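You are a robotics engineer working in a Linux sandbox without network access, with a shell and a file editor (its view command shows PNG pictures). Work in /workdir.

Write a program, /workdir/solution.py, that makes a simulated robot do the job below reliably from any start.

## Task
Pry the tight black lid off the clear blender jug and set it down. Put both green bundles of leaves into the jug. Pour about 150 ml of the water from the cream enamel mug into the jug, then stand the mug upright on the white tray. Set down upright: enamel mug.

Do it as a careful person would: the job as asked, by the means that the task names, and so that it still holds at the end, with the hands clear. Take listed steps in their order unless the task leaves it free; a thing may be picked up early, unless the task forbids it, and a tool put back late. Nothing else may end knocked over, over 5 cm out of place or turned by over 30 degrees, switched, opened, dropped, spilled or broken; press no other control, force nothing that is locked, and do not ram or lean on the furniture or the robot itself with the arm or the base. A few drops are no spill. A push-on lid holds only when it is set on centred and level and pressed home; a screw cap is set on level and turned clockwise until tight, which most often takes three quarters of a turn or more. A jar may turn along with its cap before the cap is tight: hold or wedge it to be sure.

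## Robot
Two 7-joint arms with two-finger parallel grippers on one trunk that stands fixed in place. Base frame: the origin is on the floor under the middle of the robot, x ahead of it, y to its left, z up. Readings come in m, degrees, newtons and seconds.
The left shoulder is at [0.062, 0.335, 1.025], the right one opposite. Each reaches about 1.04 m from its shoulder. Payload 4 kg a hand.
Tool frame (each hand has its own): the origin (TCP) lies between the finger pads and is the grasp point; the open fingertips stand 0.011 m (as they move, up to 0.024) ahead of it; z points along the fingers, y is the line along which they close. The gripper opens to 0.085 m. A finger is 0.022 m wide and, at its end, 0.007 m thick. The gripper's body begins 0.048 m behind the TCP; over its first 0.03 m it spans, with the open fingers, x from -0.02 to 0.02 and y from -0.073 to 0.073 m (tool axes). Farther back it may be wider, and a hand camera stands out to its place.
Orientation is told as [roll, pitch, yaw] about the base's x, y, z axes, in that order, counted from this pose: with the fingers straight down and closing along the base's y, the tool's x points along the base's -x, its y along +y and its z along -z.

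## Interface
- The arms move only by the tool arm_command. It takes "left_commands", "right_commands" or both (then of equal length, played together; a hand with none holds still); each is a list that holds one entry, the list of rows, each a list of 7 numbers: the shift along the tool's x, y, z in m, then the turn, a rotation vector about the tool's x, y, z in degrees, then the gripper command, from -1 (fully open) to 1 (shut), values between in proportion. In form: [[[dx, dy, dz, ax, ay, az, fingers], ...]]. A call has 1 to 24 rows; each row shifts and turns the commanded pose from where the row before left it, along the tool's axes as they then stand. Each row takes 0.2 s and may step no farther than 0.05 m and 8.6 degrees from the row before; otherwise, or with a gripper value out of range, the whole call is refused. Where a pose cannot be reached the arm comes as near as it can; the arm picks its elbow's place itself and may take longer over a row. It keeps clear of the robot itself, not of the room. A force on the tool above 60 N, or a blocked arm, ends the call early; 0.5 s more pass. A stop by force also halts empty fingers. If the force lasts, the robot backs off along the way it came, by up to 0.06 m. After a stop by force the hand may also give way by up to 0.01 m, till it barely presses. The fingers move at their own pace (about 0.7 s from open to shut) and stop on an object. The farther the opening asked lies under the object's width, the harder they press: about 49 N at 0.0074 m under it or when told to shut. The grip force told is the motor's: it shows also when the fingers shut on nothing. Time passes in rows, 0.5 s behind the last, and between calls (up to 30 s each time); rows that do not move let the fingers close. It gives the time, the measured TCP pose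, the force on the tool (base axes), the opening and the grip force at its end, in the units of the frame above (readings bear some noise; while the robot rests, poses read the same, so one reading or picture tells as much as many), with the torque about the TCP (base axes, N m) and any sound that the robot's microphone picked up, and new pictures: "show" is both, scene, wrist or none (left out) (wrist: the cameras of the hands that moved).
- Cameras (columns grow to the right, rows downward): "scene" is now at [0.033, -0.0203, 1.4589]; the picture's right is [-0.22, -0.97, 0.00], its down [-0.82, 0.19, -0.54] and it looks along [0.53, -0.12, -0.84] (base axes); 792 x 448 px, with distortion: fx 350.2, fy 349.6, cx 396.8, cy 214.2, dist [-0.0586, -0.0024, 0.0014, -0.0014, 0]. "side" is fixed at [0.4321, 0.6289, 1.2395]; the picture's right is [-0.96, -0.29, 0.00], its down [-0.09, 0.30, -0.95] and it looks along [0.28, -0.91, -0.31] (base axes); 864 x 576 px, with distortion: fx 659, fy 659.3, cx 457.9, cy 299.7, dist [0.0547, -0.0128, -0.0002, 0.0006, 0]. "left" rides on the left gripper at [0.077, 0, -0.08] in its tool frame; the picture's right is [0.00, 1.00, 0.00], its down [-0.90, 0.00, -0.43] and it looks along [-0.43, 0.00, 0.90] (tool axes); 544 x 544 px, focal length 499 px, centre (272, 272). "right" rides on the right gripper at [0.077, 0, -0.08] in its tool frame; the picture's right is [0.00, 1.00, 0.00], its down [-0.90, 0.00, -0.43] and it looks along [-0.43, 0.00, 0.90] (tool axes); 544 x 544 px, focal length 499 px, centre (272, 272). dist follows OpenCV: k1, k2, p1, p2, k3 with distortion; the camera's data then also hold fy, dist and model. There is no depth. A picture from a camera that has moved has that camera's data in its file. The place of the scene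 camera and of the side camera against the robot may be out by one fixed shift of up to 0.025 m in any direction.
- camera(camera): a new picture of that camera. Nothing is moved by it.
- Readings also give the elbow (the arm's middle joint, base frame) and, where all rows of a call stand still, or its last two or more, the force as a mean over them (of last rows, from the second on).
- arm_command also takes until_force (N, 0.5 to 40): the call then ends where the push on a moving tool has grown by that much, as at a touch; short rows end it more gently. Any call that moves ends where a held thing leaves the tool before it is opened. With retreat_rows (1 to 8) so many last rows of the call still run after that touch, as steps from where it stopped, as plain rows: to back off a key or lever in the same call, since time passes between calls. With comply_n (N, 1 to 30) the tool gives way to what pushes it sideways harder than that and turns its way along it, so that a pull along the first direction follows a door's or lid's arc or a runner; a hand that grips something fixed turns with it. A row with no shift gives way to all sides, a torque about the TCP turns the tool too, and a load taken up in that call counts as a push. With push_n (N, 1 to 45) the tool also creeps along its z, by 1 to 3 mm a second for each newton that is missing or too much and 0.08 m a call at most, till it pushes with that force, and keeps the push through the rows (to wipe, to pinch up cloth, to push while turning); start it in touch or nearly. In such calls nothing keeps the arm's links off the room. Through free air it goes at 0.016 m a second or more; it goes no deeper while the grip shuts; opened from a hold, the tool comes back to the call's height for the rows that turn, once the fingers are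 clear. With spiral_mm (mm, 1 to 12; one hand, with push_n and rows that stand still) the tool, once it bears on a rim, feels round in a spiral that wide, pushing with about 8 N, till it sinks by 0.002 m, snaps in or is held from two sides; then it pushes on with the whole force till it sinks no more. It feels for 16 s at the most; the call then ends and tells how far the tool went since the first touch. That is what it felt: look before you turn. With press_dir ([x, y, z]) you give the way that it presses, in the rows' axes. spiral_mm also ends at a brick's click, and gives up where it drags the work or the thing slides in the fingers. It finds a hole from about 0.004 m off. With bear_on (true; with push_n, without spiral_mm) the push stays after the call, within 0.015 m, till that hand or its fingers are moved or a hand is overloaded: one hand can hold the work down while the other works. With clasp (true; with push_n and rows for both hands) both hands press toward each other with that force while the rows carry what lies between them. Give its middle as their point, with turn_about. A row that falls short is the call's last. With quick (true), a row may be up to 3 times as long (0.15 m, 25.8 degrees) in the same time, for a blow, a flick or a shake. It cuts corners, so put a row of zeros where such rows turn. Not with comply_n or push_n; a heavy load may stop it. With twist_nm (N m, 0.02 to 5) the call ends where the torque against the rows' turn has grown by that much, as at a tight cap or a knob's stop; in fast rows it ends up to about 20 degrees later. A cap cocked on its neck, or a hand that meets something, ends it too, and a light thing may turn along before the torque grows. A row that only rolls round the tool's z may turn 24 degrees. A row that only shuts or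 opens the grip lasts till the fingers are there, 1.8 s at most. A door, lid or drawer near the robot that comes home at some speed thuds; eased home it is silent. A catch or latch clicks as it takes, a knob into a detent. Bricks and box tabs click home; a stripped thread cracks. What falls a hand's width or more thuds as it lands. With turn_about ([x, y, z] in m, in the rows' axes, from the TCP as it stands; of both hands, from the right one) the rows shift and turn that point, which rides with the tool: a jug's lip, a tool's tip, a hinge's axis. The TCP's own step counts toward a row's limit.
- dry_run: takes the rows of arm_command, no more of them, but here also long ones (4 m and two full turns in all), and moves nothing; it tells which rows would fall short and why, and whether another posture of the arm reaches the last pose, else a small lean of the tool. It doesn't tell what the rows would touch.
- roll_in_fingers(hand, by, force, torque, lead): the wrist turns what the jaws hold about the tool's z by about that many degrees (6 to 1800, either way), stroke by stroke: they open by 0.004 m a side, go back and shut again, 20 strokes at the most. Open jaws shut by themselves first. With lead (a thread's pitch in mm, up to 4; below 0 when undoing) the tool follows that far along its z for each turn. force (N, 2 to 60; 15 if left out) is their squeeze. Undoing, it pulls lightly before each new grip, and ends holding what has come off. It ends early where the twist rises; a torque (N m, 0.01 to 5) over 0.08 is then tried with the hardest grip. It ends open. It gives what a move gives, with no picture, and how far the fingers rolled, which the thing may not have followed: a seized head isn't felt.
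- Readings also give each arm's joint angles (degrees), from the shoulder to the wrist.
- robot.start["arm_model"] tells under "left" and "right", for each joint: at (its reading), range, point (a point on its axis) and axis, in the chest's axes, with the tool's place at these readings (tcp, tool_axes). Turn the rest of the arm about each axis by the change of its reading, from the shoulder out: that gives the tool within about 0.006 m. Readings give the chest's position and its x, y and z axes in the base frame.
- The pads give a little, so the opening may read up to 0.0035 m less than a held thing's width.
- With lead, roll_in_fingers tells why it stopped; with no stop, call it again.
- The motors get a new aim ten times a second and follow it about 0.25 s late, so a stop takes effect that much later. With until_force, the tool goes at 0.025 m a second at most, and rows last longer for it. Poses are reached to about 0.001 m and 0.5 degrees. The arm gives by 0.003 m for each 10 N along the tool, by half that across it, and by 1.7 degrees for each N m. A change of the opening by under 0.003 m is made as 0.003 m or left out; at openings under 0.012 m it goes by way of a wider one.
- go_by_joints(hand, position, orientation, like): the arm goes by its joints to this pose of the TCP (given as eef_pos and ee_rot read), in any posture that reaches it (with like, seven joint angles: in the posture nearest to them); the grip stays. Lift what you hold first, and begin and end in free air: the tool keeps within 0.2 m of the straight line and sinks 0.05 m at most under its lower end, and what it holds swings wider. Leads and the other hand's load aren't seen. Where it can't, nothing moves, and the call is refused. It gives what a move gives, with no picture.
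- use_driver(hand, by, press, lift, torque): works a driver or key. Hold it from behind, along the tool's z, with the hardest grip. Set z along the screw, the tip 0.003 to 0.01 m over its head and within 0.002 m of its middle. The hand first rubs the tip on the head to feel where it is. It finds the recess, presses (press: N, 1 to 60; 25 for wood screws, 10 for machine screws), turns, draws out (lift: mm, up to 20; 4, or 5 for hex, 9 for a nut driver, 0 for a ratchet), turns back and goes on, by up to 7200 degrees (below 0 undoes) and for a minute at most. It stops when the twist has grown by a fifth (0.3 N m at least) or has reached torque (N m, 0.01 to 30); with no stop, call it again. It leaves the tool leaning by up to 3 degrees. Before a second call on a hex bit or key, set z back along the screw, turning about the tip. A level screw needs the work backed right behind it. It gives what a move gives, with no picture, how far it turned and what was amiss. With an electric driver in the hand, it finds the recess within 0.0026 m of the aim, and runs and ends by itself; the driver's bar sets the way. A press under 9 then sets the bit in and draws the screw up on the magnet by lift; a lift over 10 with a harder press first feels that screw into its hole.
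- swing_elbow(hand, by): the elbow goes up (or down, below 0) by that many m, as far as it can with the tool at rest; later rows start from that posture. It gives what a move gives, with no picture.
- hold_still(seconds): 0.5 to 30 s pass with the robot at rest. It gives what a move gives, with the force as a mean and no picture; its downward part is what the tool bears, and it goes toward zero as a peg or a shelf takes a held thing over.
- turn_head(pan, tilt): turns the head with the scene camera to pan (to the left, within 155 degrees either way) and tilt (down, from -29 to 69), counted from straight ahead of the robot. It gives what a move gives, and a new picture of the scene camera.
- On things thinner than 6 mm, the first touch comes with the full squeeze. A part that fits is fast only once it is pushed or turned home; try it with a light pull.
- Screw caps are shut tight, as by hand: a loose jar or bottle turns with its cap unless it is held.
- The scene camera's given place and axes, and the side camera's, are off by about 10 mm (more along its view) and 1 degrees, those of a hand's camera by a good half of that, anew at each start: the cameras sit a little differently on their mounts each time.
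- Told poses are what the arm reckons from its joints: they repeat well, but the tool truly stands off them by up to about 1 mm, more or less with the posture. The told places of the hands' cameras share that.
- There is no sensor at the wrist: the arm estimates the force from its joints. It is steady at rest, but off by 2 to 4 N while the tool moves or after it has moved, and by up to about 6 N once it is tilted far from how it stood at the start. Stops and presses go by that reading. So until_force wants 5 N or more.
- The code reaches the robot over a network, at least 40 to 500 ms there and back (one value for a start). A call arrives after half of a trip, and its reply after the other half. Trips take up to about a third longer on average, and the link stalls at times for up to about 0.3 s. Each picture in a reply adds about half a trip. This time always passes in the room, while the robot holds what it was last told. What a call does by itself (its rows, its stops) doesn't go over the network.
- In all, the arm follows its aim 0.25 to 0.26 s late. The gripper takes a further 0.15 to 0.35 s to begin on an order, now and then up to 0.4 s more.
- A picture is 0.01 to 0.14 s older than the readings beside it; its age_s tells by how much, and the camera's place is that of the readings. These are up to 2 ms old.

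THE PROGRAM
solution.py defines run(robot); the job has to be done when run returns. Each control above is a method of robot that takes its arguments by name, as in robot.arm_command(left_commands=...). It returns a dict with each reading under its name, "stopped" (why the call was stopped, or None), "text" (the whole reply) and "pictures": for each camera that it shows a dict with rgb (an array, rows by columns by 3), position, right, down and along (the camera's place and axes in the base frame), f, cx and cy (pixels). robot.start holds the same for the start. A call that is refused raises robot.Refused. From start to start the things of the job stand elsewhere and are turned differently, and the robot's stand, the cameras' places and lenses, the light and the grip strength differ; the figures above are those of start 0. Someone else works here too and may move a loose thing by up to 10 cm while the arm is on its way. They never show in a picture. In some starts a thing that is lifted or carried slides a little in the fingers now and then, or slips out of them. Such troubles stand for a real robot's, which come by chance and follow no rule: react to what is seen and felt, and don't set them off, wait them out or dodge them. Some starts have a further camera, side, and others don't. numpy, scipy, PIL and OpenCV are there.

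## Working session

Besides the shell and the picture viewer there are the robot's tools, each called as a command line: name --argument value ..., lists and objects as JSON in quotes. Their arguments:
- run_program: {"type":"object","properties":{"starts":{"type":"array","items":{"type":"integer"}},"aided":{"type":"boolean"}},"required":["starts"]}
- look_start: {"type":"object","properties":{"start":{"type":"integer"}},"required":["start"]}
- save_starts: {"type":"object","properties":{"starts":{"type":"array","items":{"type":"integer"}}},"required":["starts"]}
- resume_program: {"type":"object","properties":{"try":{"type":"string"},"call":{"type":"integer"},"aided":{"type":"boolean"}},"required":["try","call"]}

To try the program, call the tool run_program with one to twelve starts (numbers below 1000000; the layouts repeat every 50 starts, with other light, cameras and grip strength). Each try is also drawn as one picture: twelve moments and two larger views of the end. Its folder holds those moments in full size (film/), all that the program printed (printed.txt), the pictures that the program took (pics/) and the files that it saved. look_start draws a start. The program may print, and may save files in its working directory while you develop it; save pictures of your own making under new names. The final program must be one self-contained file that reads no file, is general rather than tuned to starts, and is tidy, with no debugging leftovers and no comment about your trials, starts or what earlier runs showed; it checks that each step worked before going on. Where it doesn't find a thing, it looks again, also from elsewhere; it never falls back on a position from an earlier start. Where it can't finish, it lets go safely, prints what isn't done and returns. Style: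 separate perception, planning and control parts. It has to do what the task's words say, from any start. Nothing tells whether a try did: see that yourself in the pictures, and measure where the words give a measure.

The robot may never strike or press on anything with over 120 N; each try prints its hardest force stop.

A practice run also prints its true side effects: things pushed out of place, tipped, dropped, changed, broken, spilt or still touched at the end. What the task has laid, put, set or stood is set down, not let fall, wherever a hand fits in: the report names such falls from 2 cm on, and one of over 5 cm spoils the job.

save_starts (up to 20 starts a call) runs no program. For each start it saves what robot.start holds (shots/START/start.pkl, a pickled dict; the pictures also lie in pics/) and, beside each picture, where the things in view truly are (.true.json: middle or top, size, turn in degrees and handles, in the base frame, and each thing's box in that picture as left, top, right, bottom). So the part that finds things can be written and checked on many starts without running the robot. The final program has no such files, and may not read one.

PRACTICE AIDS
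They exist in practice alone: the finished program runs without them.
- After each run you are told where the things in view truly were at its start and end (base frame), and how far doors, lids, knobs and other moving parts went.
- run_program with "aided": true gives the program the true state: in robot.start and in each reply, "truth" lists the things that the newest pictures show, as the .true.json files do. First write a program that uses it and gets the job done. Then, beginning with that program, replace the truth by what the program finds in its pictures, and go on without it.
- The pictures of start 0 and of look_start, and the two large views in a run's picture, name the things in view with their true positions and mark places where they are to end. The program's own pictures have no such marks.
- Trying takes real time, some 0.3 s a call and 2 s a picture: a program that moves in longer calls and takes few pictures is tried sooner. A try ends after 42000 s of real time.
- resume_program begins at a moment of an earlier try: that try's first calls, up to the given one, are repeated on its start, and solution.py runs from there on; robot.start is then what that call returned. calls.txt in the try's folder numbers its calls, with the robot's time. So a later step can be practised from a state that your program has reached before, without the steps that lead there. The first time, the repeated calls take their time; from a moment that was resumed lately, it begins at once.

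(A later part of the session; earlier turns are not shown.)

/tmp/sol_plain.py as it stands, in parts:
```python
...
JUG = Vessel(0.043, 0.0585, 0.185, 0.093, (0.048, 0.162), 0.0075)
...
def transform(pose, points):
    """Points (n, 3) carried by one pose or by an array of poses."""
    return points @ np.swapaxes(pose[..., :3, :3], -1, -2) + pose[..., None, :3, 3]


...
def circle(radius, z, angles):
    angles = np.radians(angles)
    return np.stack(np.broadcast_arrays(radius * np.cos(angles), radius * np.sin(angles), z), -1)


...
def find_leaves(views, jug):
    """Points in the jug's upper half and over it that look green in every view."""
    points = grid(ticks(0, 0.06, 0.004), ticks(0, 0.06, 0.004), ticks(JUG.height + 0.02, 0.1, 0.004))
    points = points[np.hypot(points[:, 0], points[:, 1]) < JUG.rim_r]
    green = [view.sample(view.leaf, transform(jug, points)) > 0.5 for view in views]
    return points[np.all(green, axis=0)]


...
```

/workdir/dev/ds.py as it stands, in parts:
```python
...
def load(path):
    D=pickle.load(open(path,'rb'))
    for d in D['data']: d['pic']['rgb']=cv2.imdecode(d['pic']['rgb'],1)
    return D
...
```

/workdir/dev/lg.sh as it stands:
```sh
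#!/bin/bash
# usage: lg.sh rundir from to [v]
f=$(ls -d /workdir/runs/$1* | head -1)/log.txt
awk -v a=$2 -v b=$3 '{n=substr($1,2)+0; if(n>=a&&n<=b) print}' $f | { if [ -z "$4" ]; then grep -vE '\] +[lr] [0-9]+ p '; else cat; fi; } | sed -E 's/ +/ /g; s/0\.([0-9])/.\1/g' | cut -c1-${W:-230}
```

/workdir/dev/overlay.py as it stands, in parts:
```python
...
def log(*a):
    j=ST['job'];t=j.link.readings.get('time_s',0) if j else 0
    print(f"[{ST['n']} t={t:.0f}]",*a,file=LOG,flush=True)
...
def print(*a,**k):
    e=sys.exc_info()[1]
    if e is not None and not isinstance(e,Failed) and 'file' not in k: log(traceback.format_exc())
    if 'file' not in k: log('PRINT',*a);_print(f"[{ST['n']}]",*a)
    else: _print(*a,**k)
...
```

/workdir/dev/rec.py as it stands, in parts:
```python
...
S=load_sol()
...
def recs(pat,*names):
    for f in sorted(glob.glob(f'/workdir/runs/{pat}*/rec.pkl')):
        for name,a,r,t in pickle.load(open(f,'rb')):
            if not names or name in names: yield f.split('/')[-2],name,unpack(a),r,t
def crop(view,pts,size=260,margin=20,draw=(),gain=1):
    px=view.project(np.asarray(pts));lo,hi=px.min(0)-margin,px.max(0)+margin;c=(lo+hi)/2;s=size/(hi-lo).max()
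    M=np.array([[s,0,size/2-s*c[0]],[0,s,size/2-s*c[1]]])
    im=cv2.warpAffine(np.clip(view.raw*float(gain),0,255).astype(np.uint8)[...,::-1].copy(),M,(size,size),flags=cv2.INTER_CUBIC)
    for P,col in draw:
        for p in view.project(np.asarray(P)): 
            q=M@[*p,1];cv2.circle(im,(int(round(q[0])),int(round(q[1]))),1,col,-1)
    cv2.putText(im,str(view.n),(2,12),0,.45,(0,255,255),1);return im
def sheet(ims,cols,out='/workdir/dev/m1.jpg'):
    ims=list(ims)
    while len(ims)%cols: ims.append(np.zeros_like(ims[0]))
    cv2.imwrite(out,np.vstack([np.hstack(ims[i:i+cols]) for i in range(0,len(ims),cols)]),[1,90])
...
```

```bash
cd /workdir; W=230 bash dev/lg.sh 027_start4 68 150 v
```

```text
[68 t=138] l 1 p [.4202 .3999 1.1202] F [2.0, -.1, 1.2] open .0850 gap .0852 .0 
[69 t=142] travel [left, a place to look from] -> plan c=.25 [P(.772,.083,.978 x@-60 z@-60/64)] q=[ 11. 54. -0. 39. -21. 70. 53.] None cpu .0
[70 t=142] find_bundles [view70, [.8015 .0315 .785 ], [.2, .2]] -> [[ .7715 .0295 -74. ], [ .8315 .0365 -83. ]]
[70 t=142] workable [P(.712,-.371,.760 x@66 z@0/-90)] -> True cpu .9
[70 t=142] == take_bundle
[71 t=145] l 1 p [.7719 .0829 .9779] F [.7, -.8, .6] open .0550 gap .0552 .1 
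[72 t=147] travel [left, a bundle] -> plan c=1.41 [P(.744,.060,.888 x@-77 z@-41/72), P(.763,.053,.795 x@-77 z@-41/72)] q=[19. 55. -0. 51. -8. 58. 60.] [P(.772,.030,.785 x@-74 z@0/-90), P(.022,.000,.017 x@0 z@0/75)] cpu .3
[73 t=147] find_bundles [view73, [.7715 .0295 .785 ], [.15, .15]] -> [[ .7705 .0325 -70. ], [ .8315 .0305 -80. ]]
[74 t=152] l 19 p [.7628 .0542 .7957] F [.4, .9, 2.2] open .0550 gap .0552 .1 
[75 t=153] l 1 p [.7628 .0543 .7958] F [.5, 1.0, 2.2] open .0495 gap .0492 .1 
[76 t=155] l 2 p [.7628 .0542 .7958] F [.5, .9, 2.0] open .0487 gap .0492 .0 
[77 t=156] l 2 p [.7628 .0542 .7958] F [.4, .8, 2.2] open .0479 gap .0485 .0 
[78 t=158] l 2 p [.7628 .0543 .7958] F [.5, .8, 2.1] open .0471 gap .0473 .1 
[79 t=160] l 2 p [.7628 .0542 .7958] F [.4, .9, 2.1] open .0463 gap .0468 .9 
[80 t=162] l 2 p [.7628 .0542 .7959] F [.5, .9, 2.3] open .0455 gap .0463 2.1 
[81 t=163] l 1 p [.7628 .0542 .796 ] F [.3, 1.1, 2.4] open .0424 gap .0451 9.5 
[82 t=164] TRUTH bundle [ .775 .027 .813 107. 34. ]
[82 t=164] l 6 p [.7629 .0535 .8265] F [1.8, -.7, -.5] open .0424 gap .0451 9.2 
[83 t=167] TRUTH bundle [ .756 .034 .914 107. 34. ]
[83 t=167] l 9 p [.7436 .0605 .9277] F [1.1, .3, -1.1] open .0424 gap .0451 9.9 
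[83 t=167] == insert_bundle
[84 t=172] TRUTH bundle [ .708 -.239 1.057 31. 33. ]
[85 t=175] TRUTH bundle [ .786 -.353 1.149 48. 71. ]
[86 t=177] TRUTH bundle [ .72 -.38 1.035 -42. 84. ]
[86 t=177] travel [left, the jug's mouth] -> plan c=2.09 [P(.711,-.370,1.066 x@135 z@-45/18), P(.721,-.380,.970 x@135 z@-45/18)] q=[ 48. 58. 1. 47. 41. 4. 138.] None cpu 1.0
[87 t=178] l 1 p [ .711 -.3697 1.0659] F [1.0, -.6, .9] open .0393 gap .0432 15.8 
[88 t=178] find_rim [view88, JUG, [ .7118 -.3703 .76 ]] -> [[ .7116 -.3702 .76 ], .6362]
[89 t=183] TRUTH bundle [ .73 -.389 .94 -41. 84. ]
[89 t=183] l 20 p [ .7212 -.3791 .9711] F [1.4, -1.0, 1.6] open .0393 gap .0432 16.0 
[90 t=184] TRUTH bundle [ .698 -.388 .852 170. 108. ]
[90 t=184] l 1 p [ .7213 -.379 .9715] F [1.7, -.6, 1.2] open .0550 gap .0552 .2 
[92 t=188] l 9 p [ .7112 -.3685 1.0673] F [.4, -.3, 1.1] open .0550 gap .0552 .0 
[94 t=195] travel [left, a place to wait] -> plan c=.18 [P(.420,.400,1.120 x@-45 z@-45/50)] q=[-44. 0. 1. 106. -41. 77. 100.] None cpu .0
[95 t=200] travel [right, a place to look from] -> plan c=.23 [P(.663,-.399,1.123 x@30 z@30/64)] q=[-16. 27. 0. 64. -20. 72. 49.] None cpu .0
[96 t=200] find_rim [view96, JUG, [ .7123 -.3706 .76 ]] -> [[ .712 -.3708 .76 ], .7054]
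[96 t=200] find_handle [JUG, [[view96, [ .712 -.3708 .76 ]]]] -> [66, .5597]
[97 t=205] travel [right, a place to look from] -> plan c=.57 [P(.528,-.477,1.097 x@30 z@30/24)] q=[-52. 18. 0. 113. -76. 70. 127.] None cpu .0
[98 t=205] find_rim [view98, JUG, [ .712 -.3708 .76 ]] -> [[ .7115 -.3702 .76 ], .7339]
[98 t=205] find_leaves [[view96, view98], P(.712,-.371,.760 x@66 z@0/-90)] -> arr(125, 3)
[98 t=205] == load_bundle
[99 t=207] l 1 p [.4196 .4 1.1199] F [.9, -.3, .9] open .0850 gap .0852 .2 
[100 t=211] travel [left, a place to look from] -> plan c=.60 [P(.790,.078,.978 x@-45 z@-45/64)] q=[ 14. 53. -0. 41. -15. 64. 35.] None cpu .0
[101 t=211] find_bundles [view101, [.8315 .0365 .785 ], [.2, .2]] -> [[ .8315 .0365 -83. ]]
[101 t=211] workable [P(.712,-.371,.760 x@66 z@0/-90)] -> True cpu .8
[101 t=211] == take_bundle
[102 t=214] l 1 p [.7892 .0786 .978 ] F [-.1, .8, .2] open .0550 gap .0552 .1 
[103 t=218] travel [left, a bundle] -> plan c=1.75 [P(.808,.083,.883 x@-89 z@-66/59), P(.826,.063,.795 x@-89 z@-66/59)] q=[ 8. 65. -0. 35. -29. 65. 87.] [P(.832,.037,.785 x@-83 z@0/-90), P(.018,.000,.023 x@0 z@-0/60)] cpu .1
[104 t=218] find_bundles [view104, [.8315 .0365 .785 ], [.15, .15]] -> [[ .8315 .0365 -81. ]]
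[105 t=222] l 19 p [.8262 .063 .7957] F [-.2, -.2, 1.5] open .0550 gap .0552 .0 
[106 t=224] l 1 p [.8264 .0632 .796 ] F [-.2, -.3, 1.6] open .0495 gap .0492 .1 
[107 t=225] l 2 p [.8264 .0632 .796 ] F [-.2, -.2, 1.6] open .0487 gap .0487 .2 
[108 t=227] l 2 p [.8264 .0632 .7961] F [-.3, .0, 1.7] open .0479 gap .048 1.5 
[109 t=228] l 2 p [.8264 .0633 .7962] F [-.3, .0, 1.8] open .0471 gap .048 1.6 
[110 t=230] l 1 p [.826 .0634 .7967] F [-.4, .0, 1.9] open .0440 gap .0463 8.2 
[111 t=231] TRUTH bundle [ .831 .034 .817 101. 17. ]
[111 t=231] l 5 p [.8262 .0631 .8263] F [-.4, .2, -.6] open .0440 gap .0463 8.0 
[112 t=234] TRUTH bundle [ .813 .055 .915 101. 17. ]
[112 t=234] l 9 p [.8073 .084 .9243] F [1.0, -.4, -1.8] open .0440 gap .0463 7.9 
[112 t=234] == insert_bundle
[113 t=238] TRUTH bundle [ .676 -.156 1.053 38. 28. ]
[114 t=241] TRUTH bundle [ .741 -.329 1.064 51. 68. ]
[115 t=244] TRUTH bundle [ .729 -.363 1.034 68. 90. ]
[115 t=244] travel [left, the jug's mouth] -> plan c=3.51 [P(.725,-.358,1.067 x@139 z@-47/31), P(.727,-.357,.979 x@139 z@-47/31)] q=[ 39. 69. -51. 21. 59. 40. 164.] None cpu 1.0
[116 t=245] l 1 p [ .7254 -.3573 1.0673] F [.0, -1.1, 1.1] open .0409 gap .0449 16.3 
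[117 t=245] find_rim [view117, JUG, [ .7115 -.3702 .76 ]] -> [[ .7115 -.3701 .76 ], .6653]
[118 t=249] TRUTH bundle [ .733 -.363 .947 68. 90. ]
[118 t=249] l 18 p [ .7277 -.3571 .9792] F [.2, -.9, 2.3] open .0409 gap .0449 17.0 
[119 t=251] TRUTH bundle [ .723 -.347 .851 124. 103. ]
[119 t=251] l 1 p [ .7275 -.3573 .9796] F [.2, -.7, 2.8] open .0550 gap .0547 .1 
[121 t=254] l 8 p [ .7248 -.3581 1.0673] F [1.2, -1.0, 1.2] open .0550 gap .0547 .1 
[123 t=261] travel [left, a place to wait] -> plan c=.59 [P(.420,.400,1.120 x@-45 z@-45/50)] q=[-44. 0. 1. 106. -41. 77. 100.] None cpu .0
[124 t=266] travel [right, a place to look from] -> plan c=.55 [P(.663,-.399,1.123 x@30 z@30/64)] q=[-16. 27. 0. 64. -20. 72. 49.] None cpu .0
[125 t=266] find_rim [view125, JUG, [ .712 -.3708 .76 ]] -> [[ .7119 -.3703 .76 ], .7736]
[125 t=266] find_handle [JUG, [[view125, [ .7119 -.3703 .76 ]]]] -> [66, .5487]
[126 t=271] travel [right, a place to look from] -> plan c=.89 [P(.528,-.476,1.097 x@30 z@30/24)] q=[-52. 17. 0. 113. -76. 69. 127.] None cpu .0
[127 t=271] find_rim [view127, JUG, [ .7119 -.3703 .76 ]] -> [[ .7119 -.3699 .76 ], .7532]
[127 t=271] find_leaves [[view125, view127], P(.712,-.370,.760 x@66 z@0/-90)] -> arr(2286, 3)
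[127 t=271] == pour_water
[128 t=272] l 1 p [.42 .4002 1.12 ] F [1.1, -.4, .8] open .0850 gap .0852 .1 
[129 t=276] travel [left, a place to look from] -> plan c=.52 [P(.758,.314,1.003 x@-60 z@-60/64)] q=[ -9. 50. -0. 42. -25. 79. 73.] None cpu .0
[130 t=276] find_rim [view130, MUG, [.7863 .2651 .76 ]] -> [[.7861 .2659 .76 ], .8636]
[130 t=276] find_handle [MUG, [[view130, [.7861 .2659 .76 ]]]] -> [-84, .7058]
[130 t=276] workable [P(.712,-.370,.760 x@66 z@0/-90)] -> True cpu .7
[130 t=276] == take_mug
[131 t=278] l 1 p [.758 .3139 1.0028] F [.2, .6, 1.1] open .0850 gap .0852 .1 
[132 t=283] travel [left, the mug] -> plan c=.83 [P(.749,.342,.846 x@-64 z@-64/30), P(.785,.269,.824 x@-64 z@-64/30)] q=[-24. 65. 0. 64. -67. 70. 125.] None cpu .7
[133 t=283] find_rim [view133, MUG, [.7861 .2659 .76 ]] -> [[.7863 .266 .76 ], .7532]
[134 t=284] l 1 p [.7487 .3425 .8461] F [.8, -.5, 2.1] open .0850 gap .0852 .0 
[135 t=288] l 18 p [.7825 .2761 .832 ] F [1.5, -.3, 3.1] open .0850 gap .0852 .1 stopped in row 18 (left hand): the force on the tool changed by as much as was asked; the commanded pose now lies on the row's line, as far along as 
[135 t=288] PRINT pour_water: the left hand touched something on its way
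[135 t=288] == recover
[137 t=291] l 7 p [.7488 .3422 .8457] F [2.0, .5, 1.3] open .0850 gap .0852 .2 
[137 t=291] == pour_water
[138 t=296] travel [right, a place to look from] -> plan c=.55 [P(.663,-.399,1.123 x@30 z@30/64)] q=[-16. 27. 0. 64. -20. 72. 49.] None cpu .0
[139 t=296] find_rim [view139, JUG, [ .7119 -.3703 .76 ]] -> [[ .7119 -.3706 .76 ], .7724]
[139 t=296] find_handle [JUG, [[view139, [ .7119 -.3706 .76 ]]]] -> [66, .5442]
[140 t=301] travel [right, a place to look from] -> plan c=.89 [P(.528,-.477,1.097 x@30 z@30/24)] q=[-52. 17. 0. 113. -76. 70. 127.] None cpu .0
[141 t=301] find_rim [view141, JUG, [ .7119 -.3706 .76 ]] -> [[ .7118 -.3704 .76 ], .7526]
[141 t=301] find_leaves [[view139, view141], P(.712,-.371,.760 x@66 z@0/-90)] -> arr(2272, 3)
[142 t=305] travel [left, a place to look from] -> plan c=.49 [P(.758,.314,1.003 x@-60 z@-60/64)] q=[ -9. 50. -0. 42. -25. 79. 73.] None cpu .0
[143 t=305] find_rim [view143, MUG, [.7861 .2659 .76 ]] -> [[.7859 .2659 .76 ], .8665]
[143 t=305] find_handle [MUG, [[view143, [.7859 .2659 .76 ]]]] -> [-84, .7111]
[143 t=305] workable [P(.712,-.371,.760 x@66 z@0/-90)] -> True cpu .7
[143 t=305] == take_mug
[144 t=307] l 1 p [.7584 .3137 1.003 ] F [.3, .3, .3] open .0850 gap .0852 .1 
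[145 t=312] travel [left, the mug] -> plan c=.83 [P(.749,.342,.846 x@-64 z@-64/30), P(.785,.269,.824 x@-64 z@-64/30)] q=[-24. 65. 0. 64. -67. 70. 125.] None cpu .8
[146 t=312] find_rim [view146, MUG, [.7859 .2659 .76 ]] -> [[.7863 .2663 .76 ], .7403]
[147 t=313] l 1 p [.7492 .3433 .8464] F [1.3, .2, 1.7] open .0850 gap .0852 .0 
[148 t=317] l 18 p [.7847 .2691 .8231] F [-1.0, 1.1, 4.2] open .0850 gap .0852 .1 
[149 t=319] l 1 p [.7846 .2687 .8241] F [1.3, -.1, 4.7] open .0670 gap .0744 35.6 
[149 t=319] PRINT pour_water: the fingers did not close on the mug
[149 t=319] == recover
```

```bash
cd /workdir; cat > dev/leaves.py <<'E'
import sys;sys.path.insert(0,'/workdir/dev')
from rec import *
ims=[];seen=set()
for pat in sys.argv[1].split(','):
  for run,name,a,r,t in recs(pat,'find_leaves'):
    if len(r)==0 or (run,len(r)//200) in seen: continue
    seen.add((run,len(r)//200))
    jug=a[1];r=S.find_leaves(*a) if len(sys.argv)>2 else r
    P=S.transform(jug,r)
    c=np.vstack([S.circle(S.JUG.rim_r,z,np.arange(0,360,30))+jug[:3,3] for z in(0.185,0.22,0.1)])
    print(run,a[0][0].n,len(r),'z',r[:,2].max().round(3) if len(r) else 0)
    for v in a[0]:
        ims.append(crop(v,c,250,5))
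    ims.append(crop(a[0][1],c,250,5,[(P[::3],(0,0,255))]))
sheet(ims,6)
E
python dev/leaves.py 027; ls runs/027_start4/pics | tail -30 | tr '\n' ' '; ls runs/027_start4/film
```

```text
027_start0 118 1377 z 0.289
027_start4 96 125 z 0.189
027_start4 125 2286 z 0.233
159_right.json 159_right.png 162_left.json 162_left.png 165_left.json 165_left.png 172_right.json 172_right.png 174_right.json 174_right.png 177_left.json 177_left.png 180_left.json 180_left.png 189_right.json 189_right.png 191_right.json 191_right.png 193_left.json 193_left.png 197_left.json 197_left.png 205_right.json 205_right.png 208_right.json 208_right.png 210_left.json 210_left.png 213_left.json 213_left.png 00_0s.png
01_28s.png
02_45s.png
03_69s.png
04_96s.png
05_122s.png
06_147s.png
07_184s.png
08_230s.png
09_288s.png
10_344s.png
11_406s.png
```

View /workdir/dev/m1.jpg

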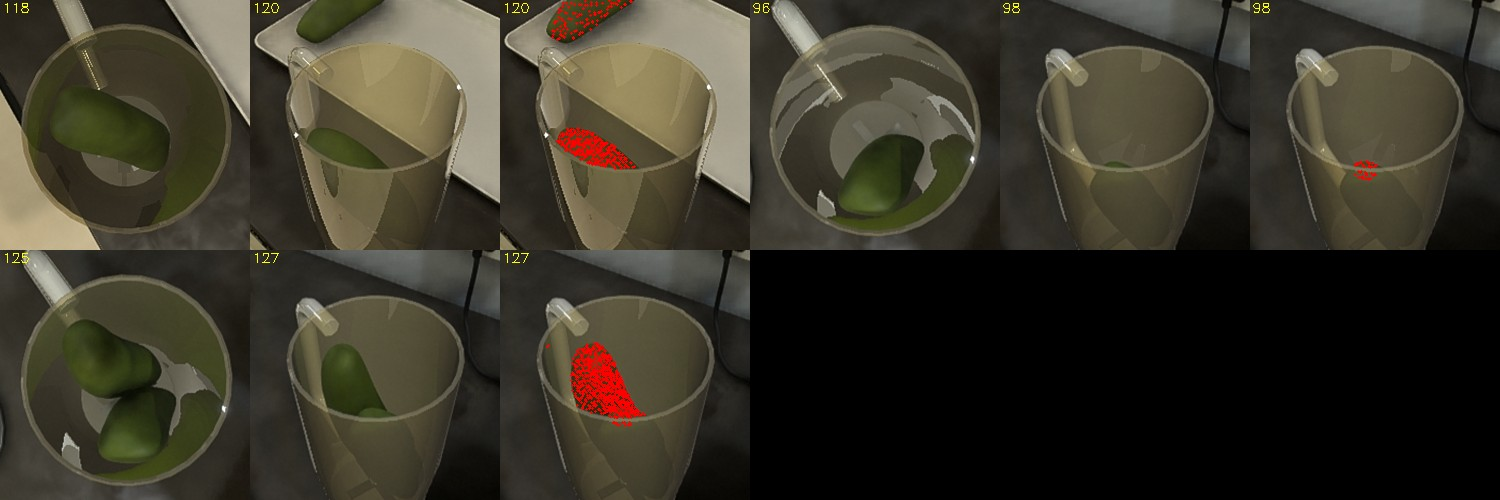

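```bash
cd /workdir; cat > /tmp/a.py <<'E'
import sys;sys.path.insert(0,'/workdir/dev')
from rec import *
ims=[]
for run,name,a,r,t in recs('027','find_leaves'):
    v=a[0][0]
    if v.n not in(118,96,125): continue
    c=S.circle(S.JUG.rim_r,0.185,np.arange(0,360,30))+a[1][:3,3]
    R,G,B=np.log(np.moveaxis(v.rgb,2,0));raw=v.raw
    for im in (raw,np.dstack([v.leaf*255]*3),cv2.applyColorMap(np.uint8(np.clip((G-B)*200,0,255)),2)[...,::-1],cv2.applyColorMap(np.uint8(np.clip((G-R+.1)*500,0,255)),2)[...,::-1]):
        v.raw=im;ims.append(crop(v,c,250,5))
for run,name,a,r,t in recs('027_start4','find_rim'):
    if a[0].n in(130,133): ims.append(cv2.resize(a[0].raw[...,::-1],(250,250)))
for f in('09_288s','10_344s'):
    im=cv2.imread(f'/workdir/runs/027_start4/film/{f}.png');h,w=im.shape[:2];print(w,h);ims.append(cv2.resize(im[:,(w-h)//2:(w+h)//2],(250,250)))
sheet(ims,4)
E
python /tmp/a.py; grep -n "find_box" runs/027_start4/log.txt; grep -h "shut\|open 0.0670" runs/0{15,16,2}*/log.txt | cut -c1-140 | head -20
```

```text
640 400
640 400
14:[17 t=29]    find_box [view17, [0.736, 0.4], [0.15, 0.3]] -> [[0.75  0.458 0.1  ], 0.2924]
23:[23 t=45]    find_box [view23, [0.75  0.458 0.1  ], [0.06, 0.06]] -> [[0.757  0.4785 1.1   ], 0.3048]
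[182 t=397]      l 1 p [0.5836 0.3931 0.8131] F [-0.4, -1.0, -0.3] open 0.0670 gap 0.0792 46.7  
[183 t=398]      l 5 p [0.5833 0.3931 0.8331] F [1.3, 2.1, -3.2] open 0.0670 gap 0.0792 46.8  
[186 t=408]      l 24 p [0.5822 0.2315 1.0184] F [0.9, 2.3, -3.6] open 0.0670 gap 0.0792 46.8  
[187 t=413]      l 24 p [ 0.5804 -0.1207  1.0174] F [-2.2, 2.0, -1.8] open 0.0670 gap 0.0792 46.4  
[188 t=414]      l 3 p [ 0.5803 -0.1646  1.0175] F [-2.1, 2.6, -1.2] open 0.0670 gap 0.0792 47.7  
[190 t=420]      l 24 p [ 0.5777 -0.1511  1.0063] F [-1.9, 1.7, -1.4] open 0.0670 gap 0.0792 46.8  
[191 t=425]      l 24 p [ 0.5782 -0.1543  1.0051] F [-1.1, 1.0, -1.2] open 0.0670 gap 0.0792 47.2  
[192 t=427]      l 4 p [ 0.5787 -0.1552  1.0046] F [-1.4, 1.5, -0.8] open 0.0670 gap 0.0792 46.9  
[194 t=434]      l 16 p [ 0.5798 -0.1652  1.0182] F [-2.1, 1.7, -0.9] open 0.0670 gap 0.0792 46.9  
[198 t=443]      l 24 p [ 0.5754 -0.1561  1.0053] F [-1.8, -0.2, -1.7] open 0.0670 gap 0.0792 46.6  
[199 t=448]      l 24 p [ 0.5768 -0.1617  1.0046] F [-2.8, 1.8, -1.5] open 0.0670 gap 0.0792 47.3  
[200 t=449]      l 2 p [ 0.5768 -0.1625  1.0046] F [-1.8, 0.3, -0.9] open 0.0670 gap 0.0792 46.6  
[202 t=456]      l 16 p [ 0.5777 -0.1659  1.0187] F [-2.7, 1.7, 0.5] open 0.0670 gap 0.0792 47.1  
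[205 t=465]      l 24 p [0.6921 0.1564 1.019 ] F [-0.1, 0.7, -0.2] open 0.0670 gap 0.0792 46.6  
[206 t=468]      l 13 p [0.6926 0.1564 0.8292] F [-0.4, 0.7, 0.0] open 0.0670 gap 0.0792 47.6  
[207 t=470]      l 2 p [0.6921 0.1567 0.8234] F [-0.1, 1.8, 0.0] open 0.0670 gap 0.0792 47.2  
[208 t=472]      l 22 p [0.6924 0.1573 0.8177] F [-1.6, 1.8, 2.1] open 0.0670 gap 0.0792 47.5 stopped in row 7 (left hand): the force on the
[119 t=255]      l 1 p [0.5824 0.3946 0.8125] F [-0.6, 0.0, 0.1] open 0.0670 gap 0.0775 46.4  
[120 t=257]      l 5 p [0.5822 0.3953 0.8331] F [0.4, 1.6, -3.8] open 0.0670 gap 0.0775 45.5  
[123 t=266]      l 24 p [0.5812 0.248  1.0296] F [0.0, 1.7, -3.2] open 0.0670 gap 0.0775 46.2  
```

View /workdir/dev/m1.jpg

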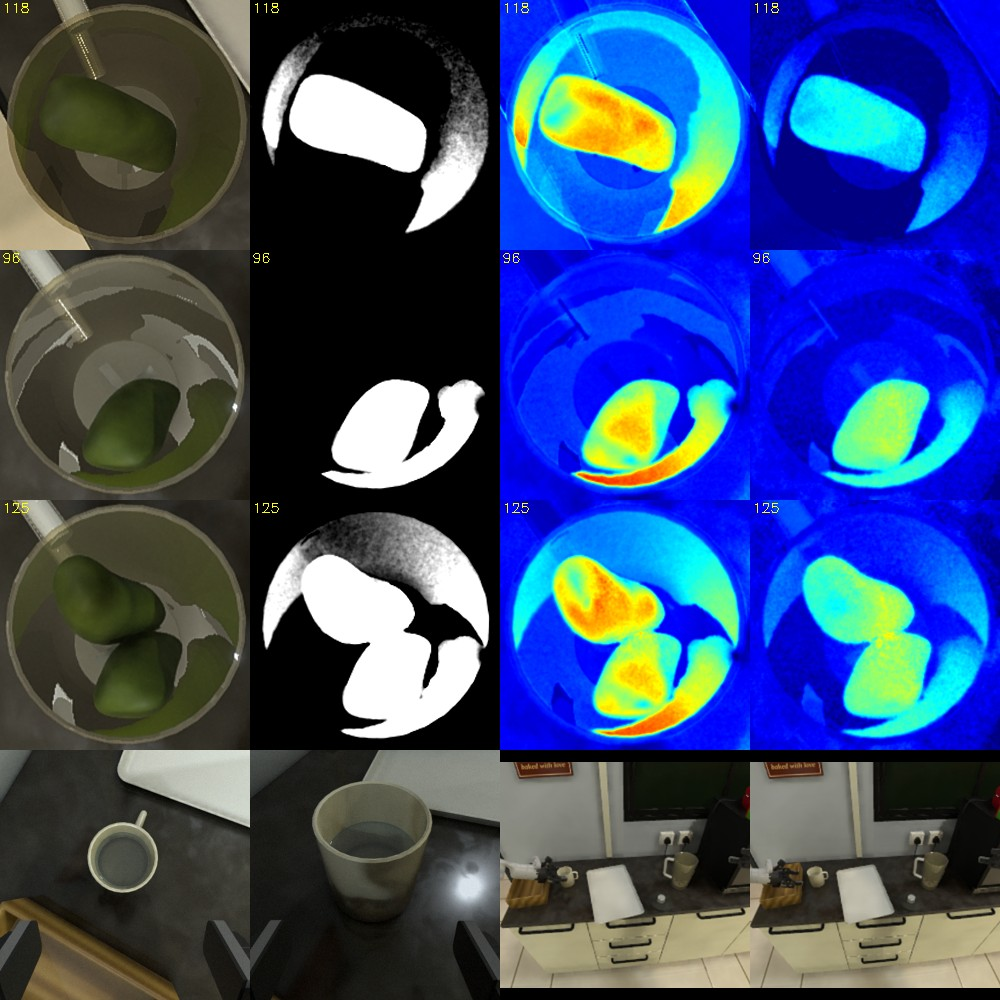

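```bash
cd /workdir; python - <<'E'
import cv2,numpy as np
ims=[]
for f in('09_288s','10_344s'):
    im=cv2.imread(f'/workdir/runs/027_start4/film/{f}.png');ims.append(cv2.resize(im[110:270,110:310],(750,600),interpolation=cv2.INTER_CUBIC))
cv2.imwrite('dev/m1.jpg',np.hstack(ims))
E
grep -E "open 0.0(670|270|030) " runs/027_start4/log.txt | cut -c1-130 | awk 'NR<3 || /0.0670/'; W=150 bash dev/lg.sh 027_start4 160 179 v | grep -E " l [0-9]+ p|TRUTH"; python - <<'E'
import json,glob
s=set()
for f in glob.glob('/workdir/shots/*/pics/*scene.true.json'):
    d=json.load(open(f));d=d if isinstance(d,list) else d.get('things',d)
    for t in d:
        if 'enamel' in t['name']: s.add(tuple(t['size']))
print(s)
E
```

```text
[41 t=86]      l 1 p [ 0.7499 -0.2798  0.8554] F [0.8, -0.5, 4.2] open 0.0030 gap 0.0149 46.1  
[45 t=92]      r 1 p [ 0.7029 -0.3741  0.9854] F [-0.5, -0.3, 1.8] open 0.0270 gap 0.0379 42.3  
[149 t=319]      l 1 p [0.7846 0.2687 0.8241] F [1.3, -0.1, 4.7] open 0.0670 gap 0.0744 35.6  
[164 t=351]      l 1 p [0.7846 0.2683 0.8239] F [1.4, 1.8, 2.8] open 0.0670 gap 0.0744 35.7  
[179 t=383]      l 1 p [0.7841 0.2675 0.8237] F [0.0, 1.1, 3.4] open 0.0670 gap 0.0739 31.9  
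[162 t=345] l 1 p [.7486 .3425 .8461] F [.9, -1.4, 2.3] open .0850 gap .0852 .2 
[163 t=349] l 18 p [.7847 .2683 .8237] F [.8, 2.2, 1.4] open .0850 gap .0852 .2 
[164 t=351] l 1 p [.7846 .2683 .8239] F [1.4, 1.8, 2.8] open .0670 gap .0744 35.7 
[166 t=353] l 1 p [.7844 .2686 .8226] F [1.1, 2.0, 1.9] open .0850 gap .0852 .1 
[167 t=356] l 8 p [.7476 .3417 .8456] F [1.9, -1.1, 1.7] open .0850 gap .0852 .1 
[174 t=372] l 1 p [.7574 .3135 1.0029] F [-.1, 1.2, .4] open .0850 gap .0852 .0 
[177 t=377] l 1 p [.7479 .3417 .8458] F [.5, -1.5, 2.6] open .0850 gap .0852 .1 
[178 t=381] l 18 p [.784 .2676 .8236] F [.1, 1.8, 2.7] open .0850 gap .0852 .1 
[179 t=383] l 1 p [.7841 .2675 .8237] F [.0, 1.1, 3.4] open .0670 gap .0739 31.9 
{(0.108, 0.08, 0.09)}
```

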